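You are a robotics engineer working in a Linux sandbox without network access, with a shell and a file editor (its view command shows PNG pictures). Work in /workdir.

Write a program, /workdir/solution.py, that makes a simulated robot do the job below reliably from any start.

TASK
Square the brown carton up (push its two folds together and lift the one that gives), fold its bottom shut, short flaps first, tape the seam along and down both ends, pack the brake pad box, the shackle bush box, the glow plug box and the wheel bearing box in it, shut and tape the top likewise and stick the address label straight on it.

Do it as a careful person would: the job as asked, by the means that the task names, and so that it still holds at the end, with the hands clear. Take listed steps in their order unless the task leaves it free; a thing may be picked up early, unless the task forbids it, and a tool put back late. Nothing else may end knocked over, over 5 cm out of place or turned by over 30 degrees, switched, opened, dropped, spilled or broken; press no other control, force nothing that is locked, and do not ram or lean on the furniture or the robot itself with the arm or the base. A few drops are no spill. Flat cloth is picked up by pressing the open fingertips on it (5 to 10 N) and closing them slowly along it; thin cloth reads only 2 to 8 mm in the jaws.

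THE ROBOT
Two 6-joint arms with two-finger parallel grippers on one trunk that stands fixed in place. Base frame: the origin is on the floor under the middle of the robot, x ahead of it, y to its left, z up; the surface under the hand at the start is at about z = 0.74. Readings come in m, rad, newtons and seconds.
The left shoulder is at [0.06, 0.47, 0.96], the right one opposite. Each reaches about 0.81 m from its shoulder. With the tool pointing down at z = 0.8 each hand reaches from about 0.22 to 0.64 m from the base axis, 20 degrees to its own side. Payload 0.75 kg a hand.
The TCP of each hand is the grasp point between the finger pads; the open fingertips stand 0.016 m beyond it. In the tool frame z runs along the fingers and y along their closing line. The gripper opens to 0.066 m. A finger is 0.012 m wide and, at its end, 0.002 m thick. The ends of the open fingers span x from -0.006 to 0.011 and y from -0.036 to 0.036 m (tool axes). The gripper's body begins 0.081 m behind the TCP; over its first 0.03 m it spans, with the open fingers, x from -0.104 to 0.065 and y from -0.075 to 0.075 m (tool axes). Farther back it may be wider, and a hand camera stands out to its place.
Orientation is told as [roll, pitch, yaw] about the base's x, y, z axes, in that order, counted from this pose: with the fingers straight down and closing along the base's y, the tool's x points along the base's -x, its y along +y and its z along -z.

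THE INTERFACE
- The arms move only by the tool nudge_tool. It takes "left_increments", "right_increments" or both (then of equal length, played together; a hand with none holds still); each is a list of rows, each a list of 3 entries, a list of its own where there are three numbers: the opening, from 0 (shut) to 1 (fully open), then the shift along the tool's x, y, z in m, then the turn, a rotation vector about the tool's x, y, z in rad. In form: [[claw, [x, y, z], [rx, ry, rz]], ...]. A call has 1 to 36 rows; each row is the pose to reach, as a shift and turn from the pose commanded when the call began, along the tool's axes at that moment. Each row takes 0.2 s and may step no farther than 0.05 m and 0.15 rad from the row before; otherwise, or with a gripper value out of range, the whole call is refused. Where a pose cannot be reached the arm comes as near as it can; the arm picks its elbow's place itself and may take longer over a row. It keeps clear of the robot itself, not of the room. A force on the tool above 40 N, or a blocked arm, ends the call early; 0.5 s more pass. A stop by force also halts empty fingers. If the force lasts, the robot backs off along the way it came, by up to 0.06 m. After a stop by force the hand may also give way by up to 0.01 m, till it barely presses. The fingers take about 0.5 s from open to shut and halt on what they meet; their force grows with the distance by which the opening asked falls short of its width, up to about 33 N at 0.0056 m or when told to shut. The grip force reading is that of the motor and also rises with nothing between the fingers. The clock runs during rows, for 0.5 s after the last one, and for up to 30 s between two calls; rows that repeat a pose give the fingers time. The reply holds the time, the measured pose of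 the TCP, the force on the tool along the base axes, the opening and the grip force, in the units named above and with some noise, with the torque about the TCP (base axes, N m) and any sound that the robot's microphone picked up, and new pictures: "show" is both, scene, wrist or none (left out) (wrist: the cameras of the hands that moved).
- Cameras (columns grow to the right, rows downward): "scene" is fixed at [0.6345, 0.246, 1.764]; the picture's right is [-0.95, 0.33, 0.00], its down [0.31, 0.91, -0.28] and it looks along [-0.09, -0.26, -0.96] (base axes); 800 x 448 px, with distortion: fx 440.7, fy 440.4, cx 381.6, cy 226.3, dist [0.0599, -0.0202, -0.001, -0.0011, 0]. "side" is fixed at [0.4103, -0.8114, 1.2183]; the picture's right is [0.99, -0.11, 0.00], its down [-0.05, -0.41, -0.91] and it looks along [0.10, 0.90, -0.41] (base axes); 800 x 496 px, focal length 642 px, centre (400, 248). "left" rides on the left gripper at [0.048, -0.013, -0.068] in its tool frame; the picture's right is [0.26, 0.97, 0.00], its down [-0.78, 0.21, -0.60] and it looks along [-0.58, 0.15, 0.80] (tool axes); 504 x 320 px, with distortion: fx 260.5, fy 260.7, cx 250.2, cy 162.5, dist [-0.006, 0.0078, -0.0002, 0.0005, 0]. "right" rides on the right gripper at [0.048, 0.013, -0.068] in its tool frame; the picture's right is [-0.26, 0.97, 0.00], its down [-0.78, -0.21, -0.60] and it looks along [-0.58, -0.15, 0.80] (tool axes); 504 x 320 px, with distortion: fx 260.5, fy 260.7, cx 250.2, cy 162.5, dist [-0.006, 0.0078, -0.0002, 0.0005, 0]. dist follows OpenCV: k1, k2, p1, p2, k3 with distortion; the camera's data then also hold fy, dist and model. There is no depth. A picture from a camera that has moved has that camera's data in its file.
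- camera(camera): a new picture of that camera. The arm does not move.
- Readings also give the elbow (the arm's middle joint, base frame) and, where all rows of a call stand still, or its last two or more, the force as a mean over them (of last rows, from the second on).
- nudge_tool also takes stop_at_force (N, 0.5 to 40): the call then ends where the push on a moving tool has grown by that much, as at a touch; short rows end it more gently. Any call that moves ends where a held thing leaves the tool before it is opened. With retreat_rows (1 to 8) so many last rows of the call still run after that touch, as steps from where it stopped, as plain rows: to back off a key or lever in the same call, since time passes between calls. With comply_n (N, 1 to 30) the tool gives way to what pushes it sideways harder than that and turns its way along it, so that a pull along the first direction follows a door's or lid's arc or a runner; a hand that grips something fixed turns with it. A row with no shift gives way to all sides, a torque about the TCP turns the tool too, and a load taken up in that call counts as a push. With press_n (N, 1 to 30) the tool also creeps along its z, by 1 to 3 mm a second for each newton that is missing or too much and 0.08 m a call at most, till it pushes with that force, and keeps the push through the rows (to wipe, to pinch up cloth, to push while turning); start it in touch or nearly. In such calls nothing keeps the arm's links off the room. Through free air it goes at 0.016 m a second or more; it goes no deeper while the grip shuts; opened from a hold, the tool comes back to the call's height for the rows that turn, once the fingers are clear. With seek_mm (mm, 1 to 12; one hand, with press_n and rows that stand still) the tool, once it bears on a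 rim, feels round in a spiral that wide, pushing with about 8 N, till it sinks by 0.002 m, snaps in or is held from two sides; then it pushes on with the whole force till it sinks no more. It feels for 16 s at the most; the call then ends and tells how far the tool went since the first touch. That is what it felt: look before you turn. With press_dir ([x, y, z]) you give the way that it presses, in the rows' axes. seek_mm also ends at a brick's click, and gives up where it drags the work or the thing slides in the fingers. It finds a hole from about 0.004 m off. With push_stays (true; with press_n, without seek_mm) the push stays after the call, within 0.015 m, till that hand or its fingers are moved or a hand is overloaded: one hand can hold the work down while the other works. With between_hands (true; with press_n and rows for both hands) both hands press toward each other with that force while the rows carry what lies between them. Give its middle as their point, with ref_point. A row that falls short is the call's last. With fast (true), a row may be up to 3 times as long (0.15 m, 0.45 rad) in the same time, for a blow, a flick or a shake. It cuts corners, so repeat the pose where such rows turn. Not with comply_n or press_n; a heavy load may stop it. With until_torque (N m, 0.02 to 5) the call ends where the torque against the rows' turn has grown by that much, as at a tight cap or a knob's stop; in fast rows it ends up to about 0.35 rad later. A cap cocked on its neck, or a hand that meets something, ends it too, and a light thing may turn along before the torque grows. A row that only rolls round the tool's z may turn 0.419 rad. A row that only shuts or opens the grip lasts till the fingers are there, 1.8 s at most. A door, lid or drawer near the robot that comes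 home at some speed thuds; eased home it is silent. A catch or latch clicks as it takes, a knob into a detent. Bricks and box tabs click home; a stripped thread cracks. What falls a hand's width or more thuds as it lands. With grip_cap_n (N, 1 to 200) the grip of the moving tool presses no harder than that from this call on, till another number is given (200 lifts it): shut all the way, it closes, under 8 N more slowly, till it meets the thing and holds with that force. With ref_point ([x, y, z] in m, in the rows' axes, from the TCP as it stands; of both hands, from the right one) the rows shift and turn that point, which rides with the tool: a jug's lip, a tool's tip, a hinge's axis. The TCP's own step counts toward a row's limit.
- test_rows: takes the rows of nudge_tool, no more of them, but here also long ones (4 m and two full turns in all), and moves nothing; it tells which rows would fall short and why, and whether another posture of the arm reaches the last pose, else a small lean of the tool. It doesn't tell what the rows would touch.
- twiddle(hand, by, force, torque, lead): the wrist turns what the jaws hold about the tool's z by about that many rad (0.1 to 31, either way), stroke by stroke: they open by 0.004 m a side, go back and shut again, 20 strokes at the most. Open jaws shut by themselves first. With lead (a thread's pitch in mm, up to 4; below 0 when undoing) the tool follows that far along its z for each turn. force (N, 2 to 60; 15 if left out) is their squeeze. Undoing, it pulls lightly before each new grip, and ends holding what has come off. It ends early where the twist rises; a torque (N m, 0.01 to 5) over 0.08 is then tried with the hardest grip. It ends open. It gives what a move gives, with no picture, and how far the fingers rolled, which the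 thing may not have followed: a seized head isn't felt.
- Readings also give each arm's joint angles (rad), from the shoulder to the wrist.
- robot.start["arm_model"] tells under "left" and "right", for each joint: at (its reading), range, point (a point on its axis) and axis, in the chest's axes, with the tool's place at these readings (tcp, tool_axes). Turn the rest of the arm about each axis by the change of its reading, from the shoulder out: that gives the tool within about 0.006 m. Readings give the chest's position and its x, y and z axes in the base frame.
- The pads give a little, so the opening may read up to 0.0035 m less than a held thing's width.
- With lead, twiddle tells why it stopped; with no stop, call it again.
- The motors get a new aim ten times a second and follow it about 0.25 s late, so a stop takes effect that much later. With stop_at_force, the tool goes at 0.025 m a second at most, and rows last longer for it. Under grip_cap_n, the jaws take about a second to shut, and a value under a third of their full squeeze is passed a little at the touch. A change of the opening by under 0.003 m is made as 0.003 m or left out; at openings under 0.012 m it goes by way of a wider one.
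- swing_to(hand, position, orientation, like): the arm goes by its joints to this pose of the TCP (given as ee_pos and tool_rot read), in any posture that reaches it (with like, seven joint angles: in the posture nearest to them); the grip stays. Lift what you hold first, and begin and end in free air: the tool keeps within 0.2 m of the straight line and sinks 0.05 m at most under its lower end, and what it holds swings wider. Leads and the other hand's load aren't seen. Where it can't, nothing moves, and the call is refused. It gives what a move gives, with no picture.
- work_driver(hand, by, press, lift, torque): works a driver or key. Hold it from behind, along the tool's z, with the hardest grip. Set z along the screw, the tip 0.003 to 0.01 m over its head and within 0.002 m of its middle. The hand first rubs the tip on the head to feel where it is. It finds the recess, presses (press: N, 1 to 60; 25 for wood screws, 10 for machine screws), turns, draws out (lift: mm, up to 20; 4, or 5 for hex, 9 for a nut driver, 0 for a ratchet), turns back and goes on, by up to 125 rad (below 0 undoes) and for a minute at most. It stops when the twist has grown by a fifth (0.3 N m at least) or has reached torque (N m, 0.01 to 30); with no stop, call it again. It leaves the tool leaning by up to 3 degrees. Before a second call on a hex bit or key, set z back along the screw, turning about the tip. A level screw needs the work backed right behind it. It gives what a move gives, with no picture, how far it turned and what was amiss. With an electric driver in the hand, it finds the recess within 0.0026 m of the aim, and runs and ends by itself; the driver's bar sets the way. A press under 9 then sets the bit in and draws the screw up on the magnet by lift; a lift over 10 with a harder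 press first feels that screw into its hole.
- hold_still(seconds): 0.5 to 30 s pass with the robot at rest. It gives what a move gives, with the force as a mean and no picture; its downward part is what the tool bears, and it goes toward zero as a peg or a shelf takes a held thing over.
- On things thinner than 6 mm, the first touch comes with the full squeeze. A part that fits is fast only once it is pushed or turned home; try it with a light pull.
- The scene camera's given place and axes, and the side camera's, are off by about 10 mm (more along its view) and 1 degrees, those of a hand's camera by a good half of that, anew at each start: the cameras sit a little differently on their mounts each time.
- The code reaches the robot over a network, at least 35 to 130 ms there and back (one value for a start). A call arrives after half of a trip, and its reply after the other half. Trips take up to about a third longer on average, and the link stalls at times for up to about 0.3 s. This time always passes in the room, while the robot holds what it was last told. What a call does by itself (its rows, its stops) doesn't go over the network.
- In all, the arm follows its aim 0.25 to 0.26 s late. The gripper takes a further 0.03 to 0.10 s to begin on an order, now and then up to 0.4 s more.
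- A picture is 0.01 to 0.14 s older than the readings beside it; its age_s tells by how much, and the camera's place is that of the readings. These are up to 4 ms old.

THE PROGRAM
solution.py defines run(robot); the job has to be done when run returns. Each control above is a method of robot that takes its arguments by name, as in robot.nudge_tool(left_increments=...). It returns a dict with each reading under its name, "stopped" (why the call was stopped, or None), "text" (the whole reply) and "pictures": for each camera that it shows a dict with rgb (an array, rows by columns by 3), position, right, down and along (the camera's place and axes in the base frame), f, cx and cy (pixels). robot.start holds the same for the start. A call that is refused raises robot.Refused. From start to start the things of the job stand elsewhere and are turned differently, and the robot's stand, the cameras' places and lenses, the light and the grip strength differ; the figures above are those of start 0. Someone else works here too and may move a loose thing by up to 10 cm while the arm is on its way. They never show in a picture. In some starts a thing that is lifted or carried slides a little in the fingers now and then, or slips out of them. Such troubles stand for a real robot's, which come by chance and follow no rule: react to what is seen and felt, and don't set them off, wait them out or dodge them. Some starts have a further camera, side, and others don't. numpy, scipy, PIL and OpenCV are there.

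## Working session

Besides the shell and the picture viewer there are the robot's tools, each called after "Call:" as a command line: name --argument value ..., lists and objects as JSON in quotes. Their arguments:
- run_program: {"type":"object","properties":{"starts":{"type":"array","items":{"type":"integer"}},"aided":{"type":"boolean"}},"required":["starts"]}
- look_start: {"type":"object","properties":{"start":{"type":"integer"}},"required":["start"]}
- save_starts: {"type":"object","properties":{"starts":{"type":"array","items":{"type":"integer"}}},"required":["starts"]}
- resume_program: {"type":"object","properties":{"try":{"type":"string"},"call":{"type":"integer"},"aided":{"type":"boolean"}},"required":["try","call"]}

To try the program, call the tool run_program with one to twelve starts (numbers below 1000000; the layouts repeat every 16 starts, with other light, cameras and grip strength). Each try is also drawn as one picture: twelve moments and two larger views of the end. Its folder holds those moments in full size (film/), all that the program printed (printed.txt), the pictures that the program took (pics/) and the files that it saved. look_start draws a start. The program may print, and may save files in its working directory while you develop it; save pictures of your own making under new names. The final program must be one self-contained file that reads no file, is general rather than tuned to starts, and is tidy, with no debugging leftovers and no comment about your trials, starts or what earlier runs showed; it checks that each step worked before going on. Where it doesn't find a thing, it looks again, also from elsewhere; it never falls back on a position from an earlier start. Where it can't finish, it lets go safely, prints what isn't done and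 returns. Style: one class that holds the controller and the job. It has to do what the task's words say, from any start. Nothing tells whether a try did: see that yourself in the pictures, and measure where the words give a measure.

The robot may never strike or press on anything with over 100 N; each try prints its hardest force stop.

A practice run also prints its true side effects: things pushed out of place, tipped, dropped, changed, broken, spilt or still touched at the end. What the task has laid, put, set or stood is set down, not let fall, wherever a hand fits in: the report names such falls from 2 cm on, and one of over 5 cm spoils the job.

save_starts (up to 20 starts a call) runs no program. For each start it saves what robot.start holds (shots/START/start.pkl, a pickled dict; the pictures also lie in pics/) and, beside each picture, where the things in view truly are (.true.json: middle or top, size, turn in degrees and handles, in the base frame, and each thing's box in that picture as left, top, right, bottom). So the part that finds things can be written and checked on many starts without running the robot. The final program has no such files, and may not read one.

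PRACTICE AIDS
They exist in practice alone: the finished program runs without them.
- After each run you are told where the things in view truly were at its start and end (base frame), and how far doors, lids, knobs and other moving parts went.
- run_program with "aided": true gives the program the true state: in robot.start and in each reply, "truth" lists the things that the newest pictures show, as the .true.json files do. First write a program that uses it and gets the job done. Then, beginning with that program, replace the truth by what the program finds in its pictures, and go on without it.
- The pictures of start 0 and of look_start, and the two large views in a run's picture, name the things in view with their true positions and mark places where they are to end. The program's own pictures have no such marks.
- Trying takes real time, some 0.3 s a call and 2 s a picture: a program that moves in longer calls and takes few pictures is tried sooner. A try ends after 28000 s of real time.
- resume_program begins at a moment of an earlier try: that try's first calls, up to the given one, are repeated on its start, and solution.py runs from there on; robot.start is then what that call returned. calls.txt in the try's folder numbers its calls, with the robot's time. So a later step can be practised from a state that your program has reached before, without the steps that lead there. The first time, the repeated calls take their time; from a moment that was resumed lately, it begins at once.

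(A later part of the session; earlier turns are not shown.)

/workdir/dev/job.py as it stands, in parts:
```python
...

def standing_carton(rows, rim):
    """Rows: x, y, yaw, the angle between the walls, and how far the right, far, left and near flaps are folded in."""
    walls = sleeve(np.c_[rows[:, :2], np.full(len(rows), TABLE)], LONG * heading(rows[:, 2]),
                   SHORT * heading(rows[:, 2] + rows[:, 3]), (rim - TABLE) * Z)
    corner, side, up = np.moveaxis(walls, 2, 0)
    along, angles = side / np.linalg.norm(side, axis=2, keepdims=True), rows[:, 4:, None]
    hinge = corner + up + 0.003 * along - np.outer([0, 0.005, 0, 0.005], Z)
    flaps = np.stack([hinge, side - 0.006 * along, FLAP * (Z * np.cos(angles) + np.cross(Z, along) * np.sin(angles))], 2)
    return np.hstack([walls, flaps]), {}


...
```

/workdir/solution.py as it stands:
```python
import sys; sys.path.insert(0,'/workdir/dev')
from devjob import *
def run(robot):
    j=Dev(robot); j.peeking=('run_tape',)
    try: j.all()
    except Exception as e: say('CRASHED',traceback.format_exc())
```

Call:
run_program --starts '[64,65,66,71]' --aided true

```text
start 64: the program ran to its end; ended at 1302 s after 660 calls; force stops 0; side effects: none; picture: runs/126_start64/film.png
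truly, at the start (base frame, m): brown carton middle [0.443, -0.035, 0.742], turned -93.0 degrees; brake pad box middle [0.378, 0.154, 0.759], turned -174.0 degrees; brown carton inside top [0.398, -0.033, 0.818], turned -93.0 degrees; shackle bush box middle [0.668, 0.313, 0.76], turned -154.0 degrees; glow plug box middle [0.472, 0.165, 0.752], turned -85.0 degrees; wheel bearing box middle [0.551, 0.189, 0.751], turned 22.0 degrees; address label middle [0.443, 0.309, 0.815], turned -83.0 degrees; label feeder middle [0.469, 0.312, 0.777], turned -83.0 degrees; brown carton back bottom flap middle [0.346, -0.18, 0.751], turned to 0.0 degrees (shut 90.0, open 0.0); brown carton front bottom flap middle [0.354, -0.03, 0.742], turned to 0.0 degrees (shut 90.0, open 0.0); brown carton left bottom flap middle [0.36, 0.004, 0.748], turned to 0.0 degrees (shut 90.0, open 0.0); brown carton back wall middle [0.435, -0.185, 0.751], turned to 178.0 degrees (shut 90.0, open 0.0); brown carton right bottom flap middle [0.349, -0.215, 0.744], turned to -0.0 degrees (shut 90.0, open 0.0); brown carton left wall middle [0.445, 0.0, 0.748], turned to 2.0 degrees (shut 90.0, open 0.0); brown carton right wall middle [0.433, -0.22, 0.744], turned to 2.0 degrees (shut 90.0, open 0.0); brown carton back top flap middle [0.524, -0.189, 0.751], turned to 0.0 degrees (shut 90.0, open 0.0)
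truly, at the end (base frame, m): brown carton middle [0.4, -0.201, 0.792], turned 164.0 degrees; address label middle [0.432, -0.094, 0.845], turned -107.0 degrees; brown carton back top flap middle [0.432, -0.089, 0.843], turned to 90.3 degrees (shut 90.0, open 0.0); brown carton front top flap middle [0.411, -0.164, 0.843], turned to 90.2 degrees (shut 90.0, open 0.0); brown carton right top flap middle [0.351, -0.106, 0.839], turned to 90.0 degrees (shut 90.0, open 0.0); seventeen millimetre socket middle [0.367, -0.479, 0.76], turned -90.0 degrees; brown carton back wall middle [0.442, -0.053, 0.792], turned to 90.5 degrees (shut 90.0, open 0.0); fifteen millimetre socket middle [0.367, -0.535, 0.76], turned -90.0 degrees; label feeder middle [0.469, 0.312, 0.777], turned -83.0 degrees; brown carton left top flap middle [0.492, -0.147, 0.839], turned to 90.0 degrees (shut 90.0, open 0.0); red tape gun middle [0.544, -0.401, 0.769], turned -6.0 degrees; brown carton right wall middle [0.314, -0.095, 0.792], turned to 89.5 degrees (shut 90.0, open 0.0); nineteen millimetre socket middle [0.367, -0.591, 0.761], turned -90.0 degrees; thirteen millimetre socket middle [0.367, -0.647, 0.759], turned -90.0 degrees; brown carton left wall middle [0.529, -0.158, 0.792], turned to 89.5 degrees (shut 90.0, open 0.0)
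truly, parts that move: brown carton back bottom flap turns from 90 (shut) to 0 (open) degrees: 0 at the start, -2.3 to 90.8 on the way, 90 at the end; brown carton front bottom flap turns from 90 (shut) to 0 (open) degrees: 0 at the start, 0 to 90.9 on the way, 90 at the end; brown carton left bottom flap turns from 90 (shut) to 0 (open) degrees: 0 at the start, 0 to 157.6 on the way, 89.7 at the end; brown carton back wall turns from 90 (shut) to 0 (open) degrees: 178 at the start, 45 to 178 on the way, 90.5 at the end; brown carton right bottom flap turns from 90 (shut) to 0 (open) degrees: -0 at the start, -0 to 161.2 on the way, 89.7 at the end; brown carton left wall turns from 90 (shut) to 0 (open) degrees: 2 at the start, 2 to 135 on the way, 89.5 at the end; brown carton right wall turns from 90 (shut) to 0 (open) degrees: 2 at the start, 2 to 135 on the way, 89.5 at the end; brown carton back top flap turns from 90 (shut) to 0 (open) degrees: 0 at the start, -105.5 to 90.3 on the way, 90.3 at the end

start 65: the program ran to its end; ended at 942 s after 469 calls; force stops 0; side effects: none; picture: runs/126_start65/film.png
truly, at the start (base frame, m): brown carton middle [0.373, -0.148, 0.742], turned -61.0 degrees; brake pad box middle [0.337, 0.139, 0.759], turned -91.0 degrees; brown carton inside top [0.334, -0.169, 0.818], turned -61.0 degrees; shackle bush box middle [0.633, 0.146, 0.76], turned -6.0 degrees; glow plug box middle [0.431, 0.067, 0.752], turned -54.0 degrees; wheel bearing box middle [0.556, 0.057, 0.751], turned 138.0 degrees; address label middle [0.423, 0.222, 0.815], turned -92.0 degrees; brown carton back wall middle [0.445, -0.279, 0.751], turned to 178.0 degrees (shut 90.0, open 0.0); brown carton left wall middle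 [0.356, -0.117, 0.748], turned to 2.0 degrees (shut 90.0, open 0.0); brown carton back bottom flap middle [0.367, -0.322, 0.751], turned to 0.0 degrees (shut 90.0, open 0.0); brown carton back top flap middle [0.523, -0.237, 0.751], turned to 0.0 degrees (shut 90.0, open 0.0); brown carton front bottom flap middle [0.295, -0.191, 0.742], turned to 0.0 degrees (shut 90.0, open 0.0); brown carton front top flap middle [0.451, -0.105, 0.742], turned to 0.0 degrees (shut 90.0, open 0.0); brown carton left bottom flap middle [0.281, -0.158, 0.748], turned to 0.0 degrees (shut 90.0, open 0.0); brown carton left top flap middle [0.43, -0.076, 0.748], turned to 0.0 degrees (shut 90.0, open 0.0); label feeder middle [0.449, 0.221, 0.777], turned -92.0 degrees
truly, at the end (base frame, m): brown carton middle [0.376, -0.229, 0.792], turned -177.0 degrees; brake pad box middle [0.337, 0.139, 0.759], turned -91.0 degrees; brown carton inside top [0.373, -0.152, 0.748], turned -177.0 degrees; shackle bush box middle [0.633, 0.146, 0.76], turned -6.0 degrees; glow plug box middle [0.431, 0.067, 0.752], turned -54.0 degrees; wheel bearing box middle [0.556, 0.057, 0.751], turned 138.0 degrees; address label middle [0.423, 0.222, 0.815], turned -92.0 degrees; brown carton front top flap middle [0.378, -0.262, 0.863], turned to -58.9 degrees (shut 90.0, open 0.0); brown carton back top flap middle [0.368, -0.042, 0.862], turned to -60.0 degrees (shut 90.0, open 0.0); label feeder middle [0.449, 0.221, 0.777], turned -92.0 degrees; brown carton right top flap middle [0.261, -0.157, 0.877], turned to -0.0 degrees (shut 90.0, open 0.0); brown carton left top flap middle [0.485, -0.147, 0.877], turned to -0.0 degrees (shut 90.0, open 0.0); red tape gun middle [0.477, -0.475, 0.769], turned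 5.0 degrees; brown carton back wall middle [0.369, -0.075, 0.792], turned to 90.1 degrees (shut 90.0, open 0.0); seventeen millimetre socket middle [0.317, -0.579, 0.76], turned -90.0 degrees; brown carton right wall middle [0.261, -0.157, 0.792], turned to 89.9 degrees (shut 90.0, open 0.0)
truly, parts that move: brown carton back wall turns from 90 (shut) to 0 (open) degrees: 178 at the start, 45 to 178 on the way, 90.1 at the end; brown carton left wall turns from 90 (shut) to 0 (open) degrees: 2 at the start, 2 to 135 on the way, 89.9 at the end; brown carton back bottom flap turns from 90 (shut) to 0 (open) degrees: 0 at the start, -2.1 to 90.5 on the way, 90 at the end; brown carton back top flap turns from 90 (shut) to 0 (open) degrees: 0 at the start, -104.7 to 3.1 on the way, -60 at the end; brown carton front bottom flap turns from 90 (shut) to 0 (open) degrees: 0 at the start, 0 to 90.5 on the way, 90.2 at the end; brown carton front top flap turns from 90 (shut) to 0 (open) degrees: 0 at the start, -103.2 to 3.2 on the way, -58.9 at the end; brown carton left bottom flap turns from 90 (shut) to 0 (open) degrees: 0 at the start, 0 to 158.5 on the way, 89.9 at the end; brown carton left top flap turns from 90 (shut) to 0 (open) degrees: 0 at the start, 0 to 0 on the way, -0 at the end

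start 66: the program ran to its end; ended at 1147 s after 610 calls; force stops 0; side effects: none; picture: runs/126_start66/film.png
truly, at the start (base frame, m): brown carton middle [0.391, -0.096, 0.742], turned -75.0 degrees; brake pad box middle [0.354, 0.12, 0.759], turned 17.0 degrees; brown carton inside top [0.348, -0.107, 0.818], turned -75.0 degrees; shackle bush box middle [0.574, 0.118, 0.76], turned 49.0 degrees; glow plug box middle [0.703, 0.2, 0.752], turned 140.0 degrees; wheel bearing box middle [0.458, 0.099, 0.751], turned -80.0 degrees; address label middle [0.413, 0.263, 0.815], turned -80.0 degrees; brown carton left bottom flap middle [0.3, -0.084, 0.748], turned to 0.0 degrees (shut 90.0, open 0.0); brown carton front bottom flap middle [0.305, -0.119, 0.742], turned to 0.0 degrees (shut 90.0, open 0.0); label feeder middle [0.439, 0.267, 0.777], turned -80.0 degrees; brown carton back bottom flap middle [0.345, -0.264, 0.751], turned to 0.0 degrees (shut 90.0, open 0.0); brown carton left wall middle [0.382, -0.062, 0.748], turned to 2.0 degrees (shut 90.0, open 0.0); brown carton back wall middle [0.431, -0.24, 0.751], turned to 178.0 degrees (shut 90.0, open 0.0); brown carton right bottom flap middle [0.358, -0.297, 0.744], turned to -0.0 degrees (shut 90.0, open 0.0); brown carton right wall middle [0.44, -0.274, 0.744], turned to 2.0 degrees (shut 90.0, open 0.0); brown carton left top flap middle [0.463, -0.039, 0.748], turned to 0.0 degrees (shut 90.0, open 0.0)
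truly, at the end (base frame, m): brown carton middle [0.367, -0.222, 0.792], turned 159.0 degrees; address label middle [0.404, -0.115, 0.845], turned -110.0 degrees; brown carton front top flap middle [0.381, -0.186, 0.843], turned to 90.0 degrees (shut 90.0, open 0.0); label feeder middle [0.439, 0.267, 0.777], turned -80.0 degrees; red tape gun middle [0.466, -0.44, 0.769], turned -8.0 degrees; brown carton left top flap middle [0.46, -0.176, 0.839], turned to 90.0 degrees (shut 90.0, open 0.0); brown carton back top flap middle [0.403, -0.112, 0.843], turned to 90.3 degrees (shut 90.0, open 0.0); seventeen millimetre socket middle [0.317, -0.529, 0.76], turned -90.0 degrees; brown carton right top flap middle [0.323, -0.121, 0.839], turned to 90.0 degrees (shut 90.0, open 0.0); brown carton back wall middle [0.416, -0.076, 0.792], turned to 92.1 degrees (shut 90.0, open 0.0); fifteen millimetre socket middle [0.317, -0.585, 0.76], turned -90.0 degrees; brown carton left wall middle [0.496, -0.188, 0.792], turned to 87.9 degrees (shut 90.0, open 0.0); brown carton right wall middle [0.287, -0.109, 0.792], turned to 87.9 degrees (shut 90.0, open 0.0); nineteen millimetre socket middle [0.317, -0.641, 0.761], turned -90.0 degrees; brown carton front bottom flap middle [0.381, -0.186, 0.742], turned to 90.0 degrees (shut 90.0, open 0.0)
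truly, parts that move: brown carton left bottom flap turns from 90 (shut) to 0 (open) degrees: 0 at the start, 0 to 158.9 on the way, 89.7 at the end; brown carton front bottom flap turns from 90 (shut) to 0 (open) degrees: 0 at the start, 0 to 90.3 on the way, 90 at the end; brown carton back bottom flap turns from 90 (shut) to 0 (open) degrees: 0 at the start, -3.8 to 90.4 on the way, 90 at the end; brown carton left wall turns from 90 (shut) to 0 (open) degrees: 2 at the start, 2 to 135 on the way, 87.9 at the end; brown carton back wall turns from 90 (shut) to 0 (open) degrees: 178 at the start, 45 to 178 on the way, 92.1 at the end; brown carton right bottom flap turns from 90 (shut) to 0 (open) degrees: -0 at the start, -0 to 162.9 on the way, 89.7 at the end; brown carton right wall turns from 90 (shut) to 0 (open) degrees: 2 at the start, 2 to 135 on the way, 87.9 at the end; brown carton left top flap turns from 90 (shut) to 0 (open) degrees: 0 at the start, -1.3 to 162.7 on the way, 90 at the end

start 71: the program ran to its end; ended at 418 s after 215 calls; force stops 0; side effects: none; picture: runs/126_start71/film.png
truly, at the start (base frame, m): brown carton middle [0.496, -0.006, 0.742], turned -101.0 degrees; brake pad box middle [0.371, 0.172, 0.759], turned -77.0 degrees; brown carton inside top [0.453, 0.002, 0.818], turned -101.0 degrees; shackle bush box middle [0.588, 0.324, 0.76], turned -97.0 degrees; glow plug box middle [0.359, 0.32, 0.752], turned 81.0 degrees; wheel bearing box middle [0.529, 0.172, 0.751], turned -86.0 degrees; address label middle [0.44, 0.314, 0.815], turned -88.0 degrees; label feeder middle [0.466, 0.315, 0.777], turned -88.0 degrees; brown carton back bottom flap middle [0.381, -0.137, 0.751], turned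 to 0.0 degrees (shut 90.0, open 0.0); brown carton right bottom flap middle [0.379, -0.172, 0.744], turned to -0.0 degrees (shut 90.0, open 0.0); brown carton front bottom flap middle [0.409, 0.01, 0.742], turned to 0.0 degrees (shut 90.0, open 0.0); brown carton back wall middle [0.469, -0.153, 0.751], turned to 178.0 degrees (shut 90.0, open 0.0); brown carton left bottom flap middle [0.419, 0.044, 0.748], turned to 0.0 degrees (shut 90.0, open 0.0); brown carton right wall middle [0.462, -0.188, 0.744], turned to 2.0 degrees (shut 90.0, open 0.0); brown carton left wall middle [0.503, 0.028, 0.748], turned to 2.0 degrees (shut 90.0, open 0.0); brown carton back top flap middle [0.556, -0.17, 0.751], turned to 0.0 degrees (shut 90.0, open 0.0)
truly, at the end (base frame, m): brown carton middle [0.458, -0.178, 0.742], turned -96.0 degrees; brake pad box middle [0.37, 0.179, 0.759], turned -74.0 degrees; shackle bush box middle [0.588, 0.324, 0.76], turned -97.0 degrees; glow plug box middle [0.359, 0.32, 0.752], turned 81.0 degrees; wheel bearing box middle [0.529, 0.172, 0.751], turned -86.0 degrees; address label middle [0.44, 0.314, 0.815], turned -88.0 degrees; brown carton right bottom flap middle [0.363, -0.279, 0.819], turned to -0.0 degrees (shut 90.0, open 0.0); brown carton back bottom flap middle [0.37, -0.165, 0.895], turned to -0.0 degrees (shut 90.0, open 0.0); brown carton right wall middle [0.448, -0.287, 0.819], turned to 91.5 degrees (shut 90.0, open 0.0); brown carton back wall middle [0.459, -0.174, 0.895], turned to 88.5 degrees (shut 90.0, open 0.0); brown carton right top flap middle [0.532, -0.295, 0.819], turned to -0.0 degrees (shut 90.0, open 0.0); brown carton back top flap middle [0.547, -0.182, 0.895], turned to -0.0 degrees (shut 90.0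, open 0.0); brown carton left bottom flap middle [0.385, -0.056, 0.819], turned to -0.0 degrees (shut 90.0, open 0.0); seventeen millimetre socket middle [0.367, -0.479, 0.76], turned -90.0 degrees; brown carton left wall middle [0.469, -0.064, 0.819], turned to 91.5 degrees (shut 90.0, open 0.0); fifteen millimetre socket middle [0.367, -0.535, 0.76], turned -90.0 degrees
truly, parts that move: brown carton back bottom flap turns from 90 (shut) to 0 (open) degrees: 0 at the start, 0 to 0 on the way, -0 at the end; brown carton right bottom flap turns from 90 (shut) to 0 (open) degrees: -0 at the start, -0 to -0 on the way, -0 at the end; brown carton front bottom flap turns from 90 (shut) to 0 (open) degrees: 0 at the start, 0 to 0 on the way, 0 at the end; brown carton back wall turns from 90 (shut) to 0 (open) degrees: 178 at the start, 45 to 178 on the way, 88.5 at the end; brown carton left bottom flap turns from 90 (shut) to 0 (open) degrees: 0 at the start, 0 to 0 on the way, -0 at the end; brown carton right wall turns from 90 (shut) to 0 (open) degrees: 2 at the start, 2 to 135 on the way, 91.5 at the end; brown carton left wall turns from 90 (shut) to 0 (open) degrees: 2 at the start, 2 to 135 on the way, 91.5 at the end; brown carton back top flap turns from 90 (shut) to 0 (open) degrees: 0 at the start, 0 to 0 on the way, -0 at the end
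```

```bash
cd /workdir; cat > dev/sum.py <<'EOF'
import sys,glob,re
D=sorted(glob.glob('/workdir/runs/*')); last=D[-1].split('/')[-1][:3] if len(sys.argv)<2 else sys.argv[1]
for d in D:
    if not d.split('/')[-1].startswith(last): continue
    L=open(d+'/log.txt').read().split('\n'); step=''; out=[]
    for i,l in enumerate(L):
        if l.startswith('=='): step=l[3:5].strip()
        elif l.startswith(('FAILED','PRINT','TRIES','FINISHED','CRASHED')): out.append(f'[{step}] '+re.sub(r'^PRINT [^:]*: ','',l)[:110])
        elif l.startswith('!!') and not('held thing left' in l and ('crease' in l or 'fold_short' in l)): out.append(f'[{step}] '+l[:90])
    print(d.split('/')[-1],' | '.join(out))
EOF
python3 dev/sum.py; grep "~\|==" runs/126_start64/log.txt | cut -c1-150 | sed 's/^   ~ *//; s/standing_carton/sc/; s/ 0\./ ./g' | tr -s ' '
```

```text
126_start64 [6] TRIES 2 | [11] !! 404 pick stopped in row 5 (right hand): the held thing left the tool; the commanded pos | [11] a move ended early: stopped in row 5 (right hand): the held thing left the tool; the commanded pose is now the | [11] TRIES 2 | [18] FINISHED 660
126_start65 [6] TRIES 3 | [8] TRIES 4 | [8] FAILED spread the top's long flaps
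126_start66 [3] TRIES 2 | [10] the brake pad box is not in the jaws | [10] the brake pad box is not where it was | [10] TRIES 3 | [18] FINISHED 610
126_start71 [2] !! 81 stand_up None right hand out of reach, approached as far as the arm can: row 5 (row  | [2] a move ended early: out of reach | [2] !! 116 stand_up None right hand out of reach, approached as far as the arm can: row 5 (row | [2] a move ended early: out of reach | [2] !! 151 stand_up None right hand out of reach, approached as far as the arm can: row 5 (row | [2] a move ended early: out of reach | [2] !! 186 stand_up None right hand out of reach, approached as far as the arm can: row 5 (row | [2] a move ended early: out of reach | [2] TRIES 4 | [2] FAILED stand the carton on its top
== 0 look the table over
survey table_edge 26 [0.302] q0.56 
find_label lying_label 13 [0.442 .305] 7 q0.96 err -1 -4 .2 z0.815 t0 w1.00
find_box brake 13 [0.376 .152] 7 q0.92 err -2 -2 .5 z0.759 t0 c0.54
find_box shack 13 [0.665 .309] 25 q0.93 err -3 -4 -0.9 z0.76 t0 c0.59
find_box glow 13 [0.472 .162] -85 q0.94 err -0 -3 -0.2 z0.752 t0 c0.58
find_box wheel 13 [0.548 .187] 21 q0.91 err -3 -2 -0.6 z0.751 t0 c0.47
find_gun lying_gun 4 [ .415 -0.404] 2 q0.91 err -1 -2 .2
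== 1 square the carton up
find_lying lying_carton 4 [ .442 -0.037] -3 q0.88 err -0 -1 .0 shear 2/2
confirm lying_carton 3 [ .442 -0.039] -2 q0.62 err -1 -4 .5 shear 2/2
confirm lying_carton 3 [ .442 -0.039] -2 q0.62 err -1 -4 .5 shear 2/2
find_lying lying_carton 4 [ .429 -0.329] -0 q0.41 err -32 -130 3.4 shear 2/92
find_lying lying_carton 4 [ .459 -0.203] -4 q0.88 err -2 -4 -0.1 shear 93/92
== 2 stand the carton on its top
find_lying lying_carton 4 [ .429 -0.329] -0 q0.41 err -32 -130 3.4 shear 2/92
find_lying lying_carton 4 [ .459 -0.203] -4 q0.88 err -2 -4 -0.1 shear 93/92
confirm lying_carton 2 [ .462 -0.202] -3 q0.72 err 1 -3 .0 shear 93/92
find_carton sc 4 [ .398 -0.124] 91 q0.79 err -0 -3 .6 shear 90/89 flaps -1/-1 -3/-0 -0/0 1/-0
== 3 fold the bottom's short flaps
find_carton sc 4 [ .397 -0.123] 90 q0.80 err -1 -2 .2 shear 90/89 flaps -1/-1 2/-0 1/0 1/-0
confirm sc 3 [ .396 -0.122] 91 q0.68 err -2 -1 1.1 shear 90/89 flaps -1/-1 2/-0 1/0 1/-0
find_carton sc 4 [ .396 -0.124] 90 q0.82 err -1 -3 .1 shear 90/89 flaps -2/-1 57/56 0/0 52/54
find_carton sc 4 [ .392 -0.124] 92 q0.87 err -3 -2 -0.4 shear 89/88 flaps -3/-1 84/86 1/0 84/89
== 4 turn the carton lengthwise
find_carton sc 4 [ .391 -0.124] 92 q0.87 err -3 -2 -0.2 shear 89/88 flaps -3/-1 83/86 2/0 85/89
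confirm sc 2 [ .393 -0.125] 92 q0.75 err -1 -3 -0.4 shear 89/88 flaps -3/-1 83/86 2/0 85/89
find_carton sc 4 [ .395 -0.13 ] -14 q0.78 err -2 -2 .5 shear 87/87 flaps -1/0 85/88 -2/-1 83/86
== 5 fold the bottom's long flaps
find_carton sc 4 [ .396 -0.13 ] -15 q0.78 err -2 -2 .4 shear 87/87 flaps 1/0 84/88 -2/-1 83/86
confirm sc 3 [ .395 -0.131] -14 q0.76 err -3 -3 .8 shear 87/87 flaps 1/0 84/88 -2/-1 83/86
find_carton sc 4 [ .396 -0.129] -16 q0.85 err -2 -3 -0.3 shear 89/89 flaps 44/46 81/88 44/46 81/87
== 6 tape the bottom
find_carton sc 4 [ .396 -0.128] -16 q0.80 err -1 -2 .1 shear 89/89 flaps 44/46 88/88 45/46 -14/87
find_gun lying_gun 4 [ .415 -0.404] 2 q0.92 err -1 -2 .2
confirm lying_gun 2 [ .415 -0.403] 2 q0.84 err -1 -1 -0.4
measure_gun held_gun 2 [-0.01 -0.03] 51 q0.65 roller [ .433 -0.14 1.011] d 51.0
find_carton sc 4 [ .396 -0.125] -16 q0.78 err -3 -2 -0.1 shear 90/90 flaps 95/91 83/96 80/91 83/94
tape [0.6, .7, .7, .7, .6, .6, .6, .6, .6, .7, .1] views [0.7, .6, .7, .6, .7, .1, .7]
find_carton sc 4 [ .396 -0.126] -16 q0.80 err -2 -2 .0 shear 90/90 flaps 76/91 83/96 86/91 83/94
find_gun lying_gun 4 [ .431 -0.406] -1 q0.92 err -1 -3 .1
confirm lying_gun 2 [ .432 -0.405] -1 q0.90 err -0 -2 .2
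measure_gun held_gun 2 [-0.015 -0.031] 51 q0.65 roller [ .433 -0.133 1.015] d 51.2
find_carton sc 4 [ .396 -0.124] -15 q0.79 err -3 -2 .2 shear 90/90 flaps 77/90 82/94 79/90 82/93
tape [0.7, .7, .7, .7, .6, .6, .6, .6, .6, .7, .7] views [0.7, .6, .7, .6, .8, .1, .8]
tape [nan, nan] views [nan, nan, nan, nan, nan, nan, nan]
tape [0.6, .6] views [nan, nan, .6, nan, .5, nan, .6]
== 7 turn the carton over
find_carton sc 4 [ .396 -0.124] -15 q0.78 err -3 -2 .2 shear 90/90 flaps 95/90 82/94 80/90 83/93
confirm sc 3 [ .398 -0.125] -15 q0.66 err -1 -3 .2 shear 90/90 flaps 95/90 82/94 80/90 83/93
find_carton sc 4 [ .366 -0.101] 0 q0.82 err -3 -3 -0.1 shear 90/90 flaps 1/0 -1/-0 -1/1 0/1
tape [-0.0, -0.0, -0.0, -0.0, -0.0] views [0.0, .0, -0.1, -0.1]
== 8 spread the top's long flaps
find_carton sc 4 [ .366 -0.101] 1 q0.81 err -3 -3 .6 shear 90/90 flaps 1/0 0/-0 -0/1 0/1
confirm sc 3 [ .367 -0.101] 2 q0.72 err -2 -3 1.1 shear 90/90 flaps 1/0 0/-0 -0/1 0/1
find_carton sc 4 [ .366 -0.101] 0 q0.84 err -2 -2 -0.0 shear 90/90 flaps -54/-54 1/-0 -53/-55 1/1
== 9 make room for packing
find_carton sc 4 [ .366 -0.102] 1 q0.84 err -2 -3 .9 shear 89/90 flaps -53/-54 -0/-0 -55/-55 -0/1
confirm sc 2 [ .366 -0.101] 1 q0.71 err -2 -2 .8 shear 89/90 flaps -53/-54 -0/-0 -55/-55 -0/1
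find_carton sc 4 [ .392 -0.24 ] 0 q0.86 err -2 -2 .3 shear 90/90 flaps -53/-54 1/-0 -55/-55 3/1
== 10 pack the brake pad box
pick brake 1 [0.376 .151] 6 q0.86 err -2 -3 -0.2 z0.759 t0 c0.49
pick brake 1 [0.346 .015] 91 q0.87 err -3 -1 .8 z0.759 t0 c0.39
find_carton sc 4 [ .392 -0.24 ] -0 q0.86 err -2 -2 -0.2 shear 91/90 flaps -54/-54 1/-0 -55/-55 2/1
is_packed brake 4 [ .366 -0.24 ] 93 q0.63 err -2 1 2.7 z0.765 t6 c0.40
== 11 pack the shackle bush box
pick shack 1 [0.667 .31 ] 26 q0.96 err -1 -3 .1 z0.76 t0 c0.44
pick shack 1 [0.347 .015] -90 q0.84 err -2 -1 .0 z0.76 t0 c0.53
find_carton sc 4 [ .392 -0.241] -0 q0.86 err -3 -2 -0.1 shear 90/90 flaps -53/-54 1/-0 -53/-55 2/1
is_packed shack 4 [ .366 -0.241] 92 q0.68 err 15 -257 3.4 z0.76 t0 c0.00
find_box shack 4 [0.726 .452] 70 q0.60 err 375 436 -19.5 z0.76 t0 c0.96
find_box shack 4 [0.737 .436] -15 q0.59 err 386 420 76.5 z0.76 t0 c0.97
find_box shack 4 [0.719 .433] -19 q0.56 err 368 417 71.6 z0.76 t0 c0.97
find_box shack 7 [0.737 .436] -10 q0.55 err 386 420 81.0 z0.76 t0 c0.99
find_box shack 7 [0.737 .434] -10 q0.57 err 386 418 81.2 z0.76 t0 c0.98
find_box shack 7 [0.715 .435] 70 q0.67 err 364 419 -18.9 z0.76 t0 c0.98
find_box shack 10 [0.349 .015] 88 q0.89 err -2 -1 -0.9 z0.76 t0 c0.52
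pick shack 1 [0.349 .016] 91 q0.86 err -2 -0 1.9 z0.76 t0 c0.51
find_carton sc 4 [ .39 -0.241] -0 q0.84 err -2 -2 .2 shear 90/90 flaps -54/-54 0/-0 -53/-55 2/1
is_packed shack 4 [ .416 -0.239] 87 q0.79 err -5 1 -2.8 z0.766 t7 c0.37
== 12 pack the glow plug box
pick glow 1 [0.471 .161] -87 q0.81 err -1 -4 -2.0 z0.752 t0 c0.58
pick glow 1 [0.348 .013] 92 q0.91 err -3 -1 .7 z0.752 t0 c0.61
find_carton sc 4 [ .39 -0.241] -0 q0.84 err -2 -3 .2 shear 91/90 flaps -53/-54 1/-0 -54/-55 3/1
is_packed glow 4 [ .39 -0.246] 90 q0.78 err -3 -3 -0.1 z0.796 t3 c0.51
== 13 pack the wheel bearing box
pick wheel 1 [0.55 .186] 23 q0.74 err -1 -3 .6 z0.751 t0 c0.53
pick wheel 1 [0.349 .012] 89 q0.76 err -3 -2 -0.3 z0.751 t0 c0.52
find_carton sc 4 [ .39 -0.24] -0 q0.87 err -3 -2 .2 shear 90/90 flaps -54/-54 1/-0 -53/-55 2/1
is_packed wheel 4 [ .391 -0.245] 90 q0.91 err -2 -1 .1 z0.819 t4 c0.45
== 14 bring the carton back
find_carton sc 4 [ .39 -0.241] -0 q0.87 err -3 -2 .2 shear 90/90 flaps -54/-54 0/-0 -54/-55 2/1
confirm sc 2 [ .389 -0.241] -0 q0.73 err -3 -3 .2 shear 90/90 flaps -54/-54 0/-0 -54/-55 2/1
find_carton sc 4 [ .396 -0.136] -15 q0.82 err -3 -3 .6 shear 90/90 flaps -54/-54 1/-0 -5/-55 2/1
== 15 fold the top's short flaps
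find_carton sc 4 [ .397 -0.137] -15 q0.82 err -2 -3 .7 shear 90/90 flaps -54/-54 0/-0 -4/-55 2/1
confirm sc 2 [ .397 -0.138] -15 q0.47 err -2 -5 .6 shear 90/90 flaps -54/-54 0/-0 -4/-55 2/1
confirm sc 2 [ .397 -0.139] -15 q0.47 err -2 -5 .6 shear 90/90 flaps -54/-54 0/-0 -4/-55 2/1
confirm sc 2 [ .396 -0.136] -14 q0.45 err -4 -3 .4 shear 90/90 flaps -54/-54 0/89 -4/-54 2/1
confirm sc 2 [ .329 -0.112] -18 q0.43 err -70 21 -4.0 shear 90/90 flaps -54/-54 0/89 -4/-54 2/1
find_carton sc 4 [ .403 -0.137] -15 q0.90 err -2 -4 -0.5 shear 91/90 flaps -53/-54 85/89 -56/-54 82/87
== 16 fold the top's long flaps
find_carton sc 4 [ .403 -0.136] -14 q0.89 err -2 -3 .3 shear 90/90 flaps -53/-54 86/89 -55/-54 82/87
confirm sc 3 [ .402 -0.136] -15 q0.88 err -3 -3 -0.1 shear 90/90 flaps -53/-54 86/89 -55/-54 82/87
find_carton sc 4 [ .419 -0.13 ] -16 q0.85 err -2 -3 .3 shear 90/90 flaps 36/36 86/89 40/39 88/87
== 17 tape the top
find_carton sc 4 [ .42 -0.13] -16 q0.85 err -2 -3 .9 shear 89/90 flaps 37/36 88/89 40/39 84/87
find_gun lying_gun 4 [ .438 -0.408] -4 q0.96 err 1 -3 -0.2
confirm lying_gun 2 [ .437 -0.406] -5 q0.82 err -0 -1 -1.1
measure_gun held_gun 2 [-0.013 -0.034] 51 q0.53 roller [ .458 -0.143 .943] d 50.5
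find_carton sc 4 [ .419 -0.13 ] -16 q0.77 err -3 -3 .6 shear 90/90 flaps 76/90 83/90 79/90 84/90
tape [0.7, .7, .7, .7, .7, .7, .6, .6, .6, .6, .7] views [0.8, .6, .8, .7, .8, .2, .8]
tape [nan, nan] views [nan, nan, nan, nan, nan, nan, nan]
tape [0.5, .6] views [nan, nan, .6, nan, nan, nan, .6]
== 18 stick the label on
find_carton sc 4 [ .419 -0.13 ] -16 q0.74 err -2 -4 -0.1 shear 90/90 flaps 76/90 84/90 94/90 85/90
find_label lying_label 4 [0.441 .304] 7 q1.02 err -2 -5 .2 z0.815 t0 w1.00
confirm lying_label 2 [0.441 .305] 7 q1.01 err -2 -4 -0.2 z0.815 t0 w0.95
find_carton sc 4 [ .419 -0.13 ] -16 q0.72 err -2 -3 .1 shear 90/90 flaps 77/90 82/90 87/90 23/90
is_labelled stuck_label 4 [ .43 -0.096] -18 q0.95 err -2 -2 -0.5 z0.845 t0 w0.99
```

```bash
cd /workdir && for d in runs/126*; do echo $d $(stat -c %y $d/solution.py | cut -c12-19) $(stat -c %y $(ls $d/rec*survey*) | cut -c12-19) $(stat -c %y $d/log.txt | cut -c12-19) $(stat -c %y $d/film.png | cut -c12-19) pics $(ls $d/pics/*.png | wc -l); done; stat -c %y solution.py; ls -l --time-style=full-iso runs/126_start66/state* | awk '{print $7,$9}' | sort | cut -c1-8,38- | tr '\n' ' '; nproc
```

```text
runs/126_start64 05:18:28 05:20:37 05:59:21 00:00:00 pics 252
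runs/126_start65 05:18:28 05:20:39 05:49:24 00:00:00 pics 197
runs/126_start66 05:18:28 05:20:39 05:53:26 00:00:00 pics 235
runs/126_start71 05:18:29 05:20:34 05:33:03 00:00:00 pics 123
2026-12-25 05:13:57.376920661 +0000
05:21:52tate44.pkl 05:23:54tate77.pkl 05:24:42tate90.pkl 05:28:52tate164.pkl 05:29:44tate178.pkl 05:30:34tate192.pkl 05:36:28tate264.pkl 05:38:00tate291.pkl 05:38:33tate305.pkl 05:38:55tate316.pkl 05:41:30tate367.pkl 05:42:58tate396.pkl 05:43:40tate424.pkl 05:44:42tate454.pkl 05:45:09tate467.pkl 05:45:54tate493.pkl 05:46:33tate507.pkl 05:52:02tate578.pkl 05:53:26tate610.pkl 2
```

```bash
cd /workdir && grep -h "~.*tape \[\|roller \[.*along" runs/126_start64/log.txt runs/126_start65/log.txt runs/126_start66/log.txt | sed 's/ *roller \[.*\] along/ a/; s/ d [0-9.]* gx.*//; s/ left / L/; s/ up / U/; s/ lean / l/; s/views.*/\n/; s/0\././g' | tr -d '\n' | sed 's/~/\n~/g' | cut -c1-700
```

```text
 a 37 L-2 U80 l14 a 140 L10 U-60 l-5 a 123 L19 U-68 l-3 a 103 L23 U1 l4 a 81 L14 U-1 l14 a 57 L12 U-1 l15 a -96 L-7 U-2 l49 a -162 L4 U-14 l47 a -128 L-1 U-58 l51 a -129 L-2 U-77 l50 a -129 L-4 U-74 l37 a -134 L-0 U-65 l28 a -192 L7 U5 l17   
~tape [.6, .7, .7, .7, .6, .6, .6, .6, .6, .7, .1]  a 33 L2 U82 l14 a 136 L4 U-56 l-5 a 124 L12 U-63 l-1 a 96 L12 U6 l1 a 72 L4 U-0 l12 a 50 L3 U-1 l14 a -105 L-9 U-3 l49 a -165 L-2 U-11 l47 a -128 L-4 U-48 l53 a -128 L-6 U-68 l52 a -129 L-8 U-69 l38 a -134 L-7 U-65 l28 a -199 L-4 U8 l16   
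~tape [.7, .7, .7, .7, .6, .6, .6, .6, .6, .7, .7]    
~tape [nan, nan]    
~tape [.6, .6]    
~tape [-.0, -.0, -.0, -.0, -.0]  a 37 L-3 U86 l15 a 135 L3 U-50 l-6 a 123 L6 U-60 l-2 a 96 L15 U8 l1 a 71 L8 U-1 l11 a 49 L5 U-1 l13 a -102 L-9 U-2 l48 a -162 L4 U-9 l47 a -129 L-3 U-57 l50 a -128 L-4 U-74 l50 a -130 L-8 U-74 l37 a -136 L-2 U-65 l27 a -194 L5 U6 l16   
~tape [.7, .7, .7, .7, .7, .7, .6, .6, .6, .6, .7]    
~tape [nan, nan]    
~tape [.5, .6]  a 38 L3 U81 l14 a 136 L-3 U-53 l-6 a 123 L11 U-62 l-2 a 99 L15 U6 l1 a 74 L5 U-1 l11 a 51 L0 U-1 l13 a -107 L-12 U-2 l47 a -166 L4 U-6 l46 a -130 L-1 U-48 l50 a -129 L-5 U-68 l50 a -131 L-4 U-66 l37 a -134 L-5 U-63 l27 a -198 L-1 U14 l15   
~tape [.6, .6, .6, .6, .6, .6, .6, .6, .6, .6, .0]  a 34 L9 U79 l14 a 137 L2 U-54 l-6 a 124 L14 U-64 l-1 a 101 L18 U5 l2 a 76 L9 U-0 l12 a 53 L4 U-1 l14 a -105 L-6 U-1 l48 a -165 L8 U-7 l47 a -128 L5 U-48 l51 a -129 L2 U-69 l50 a -131 L0 U-68 l37 a -133 L2 U-64 l27 a -197 L3 U13 l15   
~tape [.5, .5, .6, .5, .5, .5, .6, .6, .6, .6, .0]  a 38 L8 U81 l14 a 137 L1 U-54 l-6 a 124 L13 U-64 l-2 a 98 L17 U4 l1 a 74 L8 U-1 l11 a 54 L3 U-1 l14 a -107 L-5 U-2 l47 a -164 L4 U-3 l48 a -127 L2 U-48 l51 a -128 L-2 U-70 l50 a -131 L-1 U-67 l37 a -134 L-1 U-64 l27 a -197 L2 U12 l15   
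~tape [.5, .5, .6, .5, .5, .5, .6, .6, .6, .6, .6]    
~tape [nan, nan]    
~tape [nan, .8]    
~tape [.0, .0, -.0, -.0, .1]  a 36 L-6 U86 l15 a 136 L4 U-52 l-6 a 124 L3 U-59 l-3 a 99 L15 U9 l1 a 73 L5 U-1 l12 a 50 L3 U-1 l13 a -107 L-6 U-1 l48 a -160 L-1 U-1 l50 a -128 L-6 U-38 l54 a -129 L-9 U-62 l53 a -129 L-11 U-63 l39 a -135 L-11 U-60 l28 a -199 L-3 U13 l16   
~tape [.7, .7, .7, .6, .5, .5, .5, .5, .7, .7, .7]    
~tape [nan, nan]    
~tape [.4, .4]    
~tape [-.0, -.0, -.0, .0, .1]  a 38 L-3 U90 l15 a 136 L-3 U-50 l-6 a 125 L1 U-56 l-2 a 103 L6 U8 l2 a 71 L-2 U-1 l11 a 50 L-3 U-1 l13 a -131 L-9 U-16 l41 a -159 L-2 U1 l50 a -129 L-6 U-36 l54 a -127 L-6 U-57 l54 a -129 L-7 U-60 l39 a -134 L-7 U-58 l28 a -196 L-6 U15 l16   
~tape [.7, .7, .7, .6, .5, .5, .5, .5, .7, .6, .7]    
~tape [.3, .5]    
~tape [nan, .4] 
```

```bash
cd /workdir; ls; wc -l src/*.py dev/devjob.py; cat solution.py; ls -t tries 2>/dev/null | head -20
```

```text
dev
pics
runs
shots
solution.py
src
start0
v
   75 src/00_head.py
  155 src/10_math.py
   57 src/15_shapes.py
  110 src/20_calib.py
  230 src/30_vision.py
  222 src/40_control.py
  136 src/50_find.py
  129 src/60_square.py
   75 src/62_flaps.py
  118 src/64_tape.py
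   77 src/66_flip.py
  113 src/70_pack.py
   57 src/80_label.py
  131 src/90_job.py
  122 dev/devjob.py
 1807 total
import sys; sys.path.insert(0,'/workdir/dev')
from devjob import *
def run(robot):
    j=Dev(robot); j.peeking=('run_tape',)
    try: j.all()
    except Exception as e: say('CRASHED',traceback.format_exc())
```

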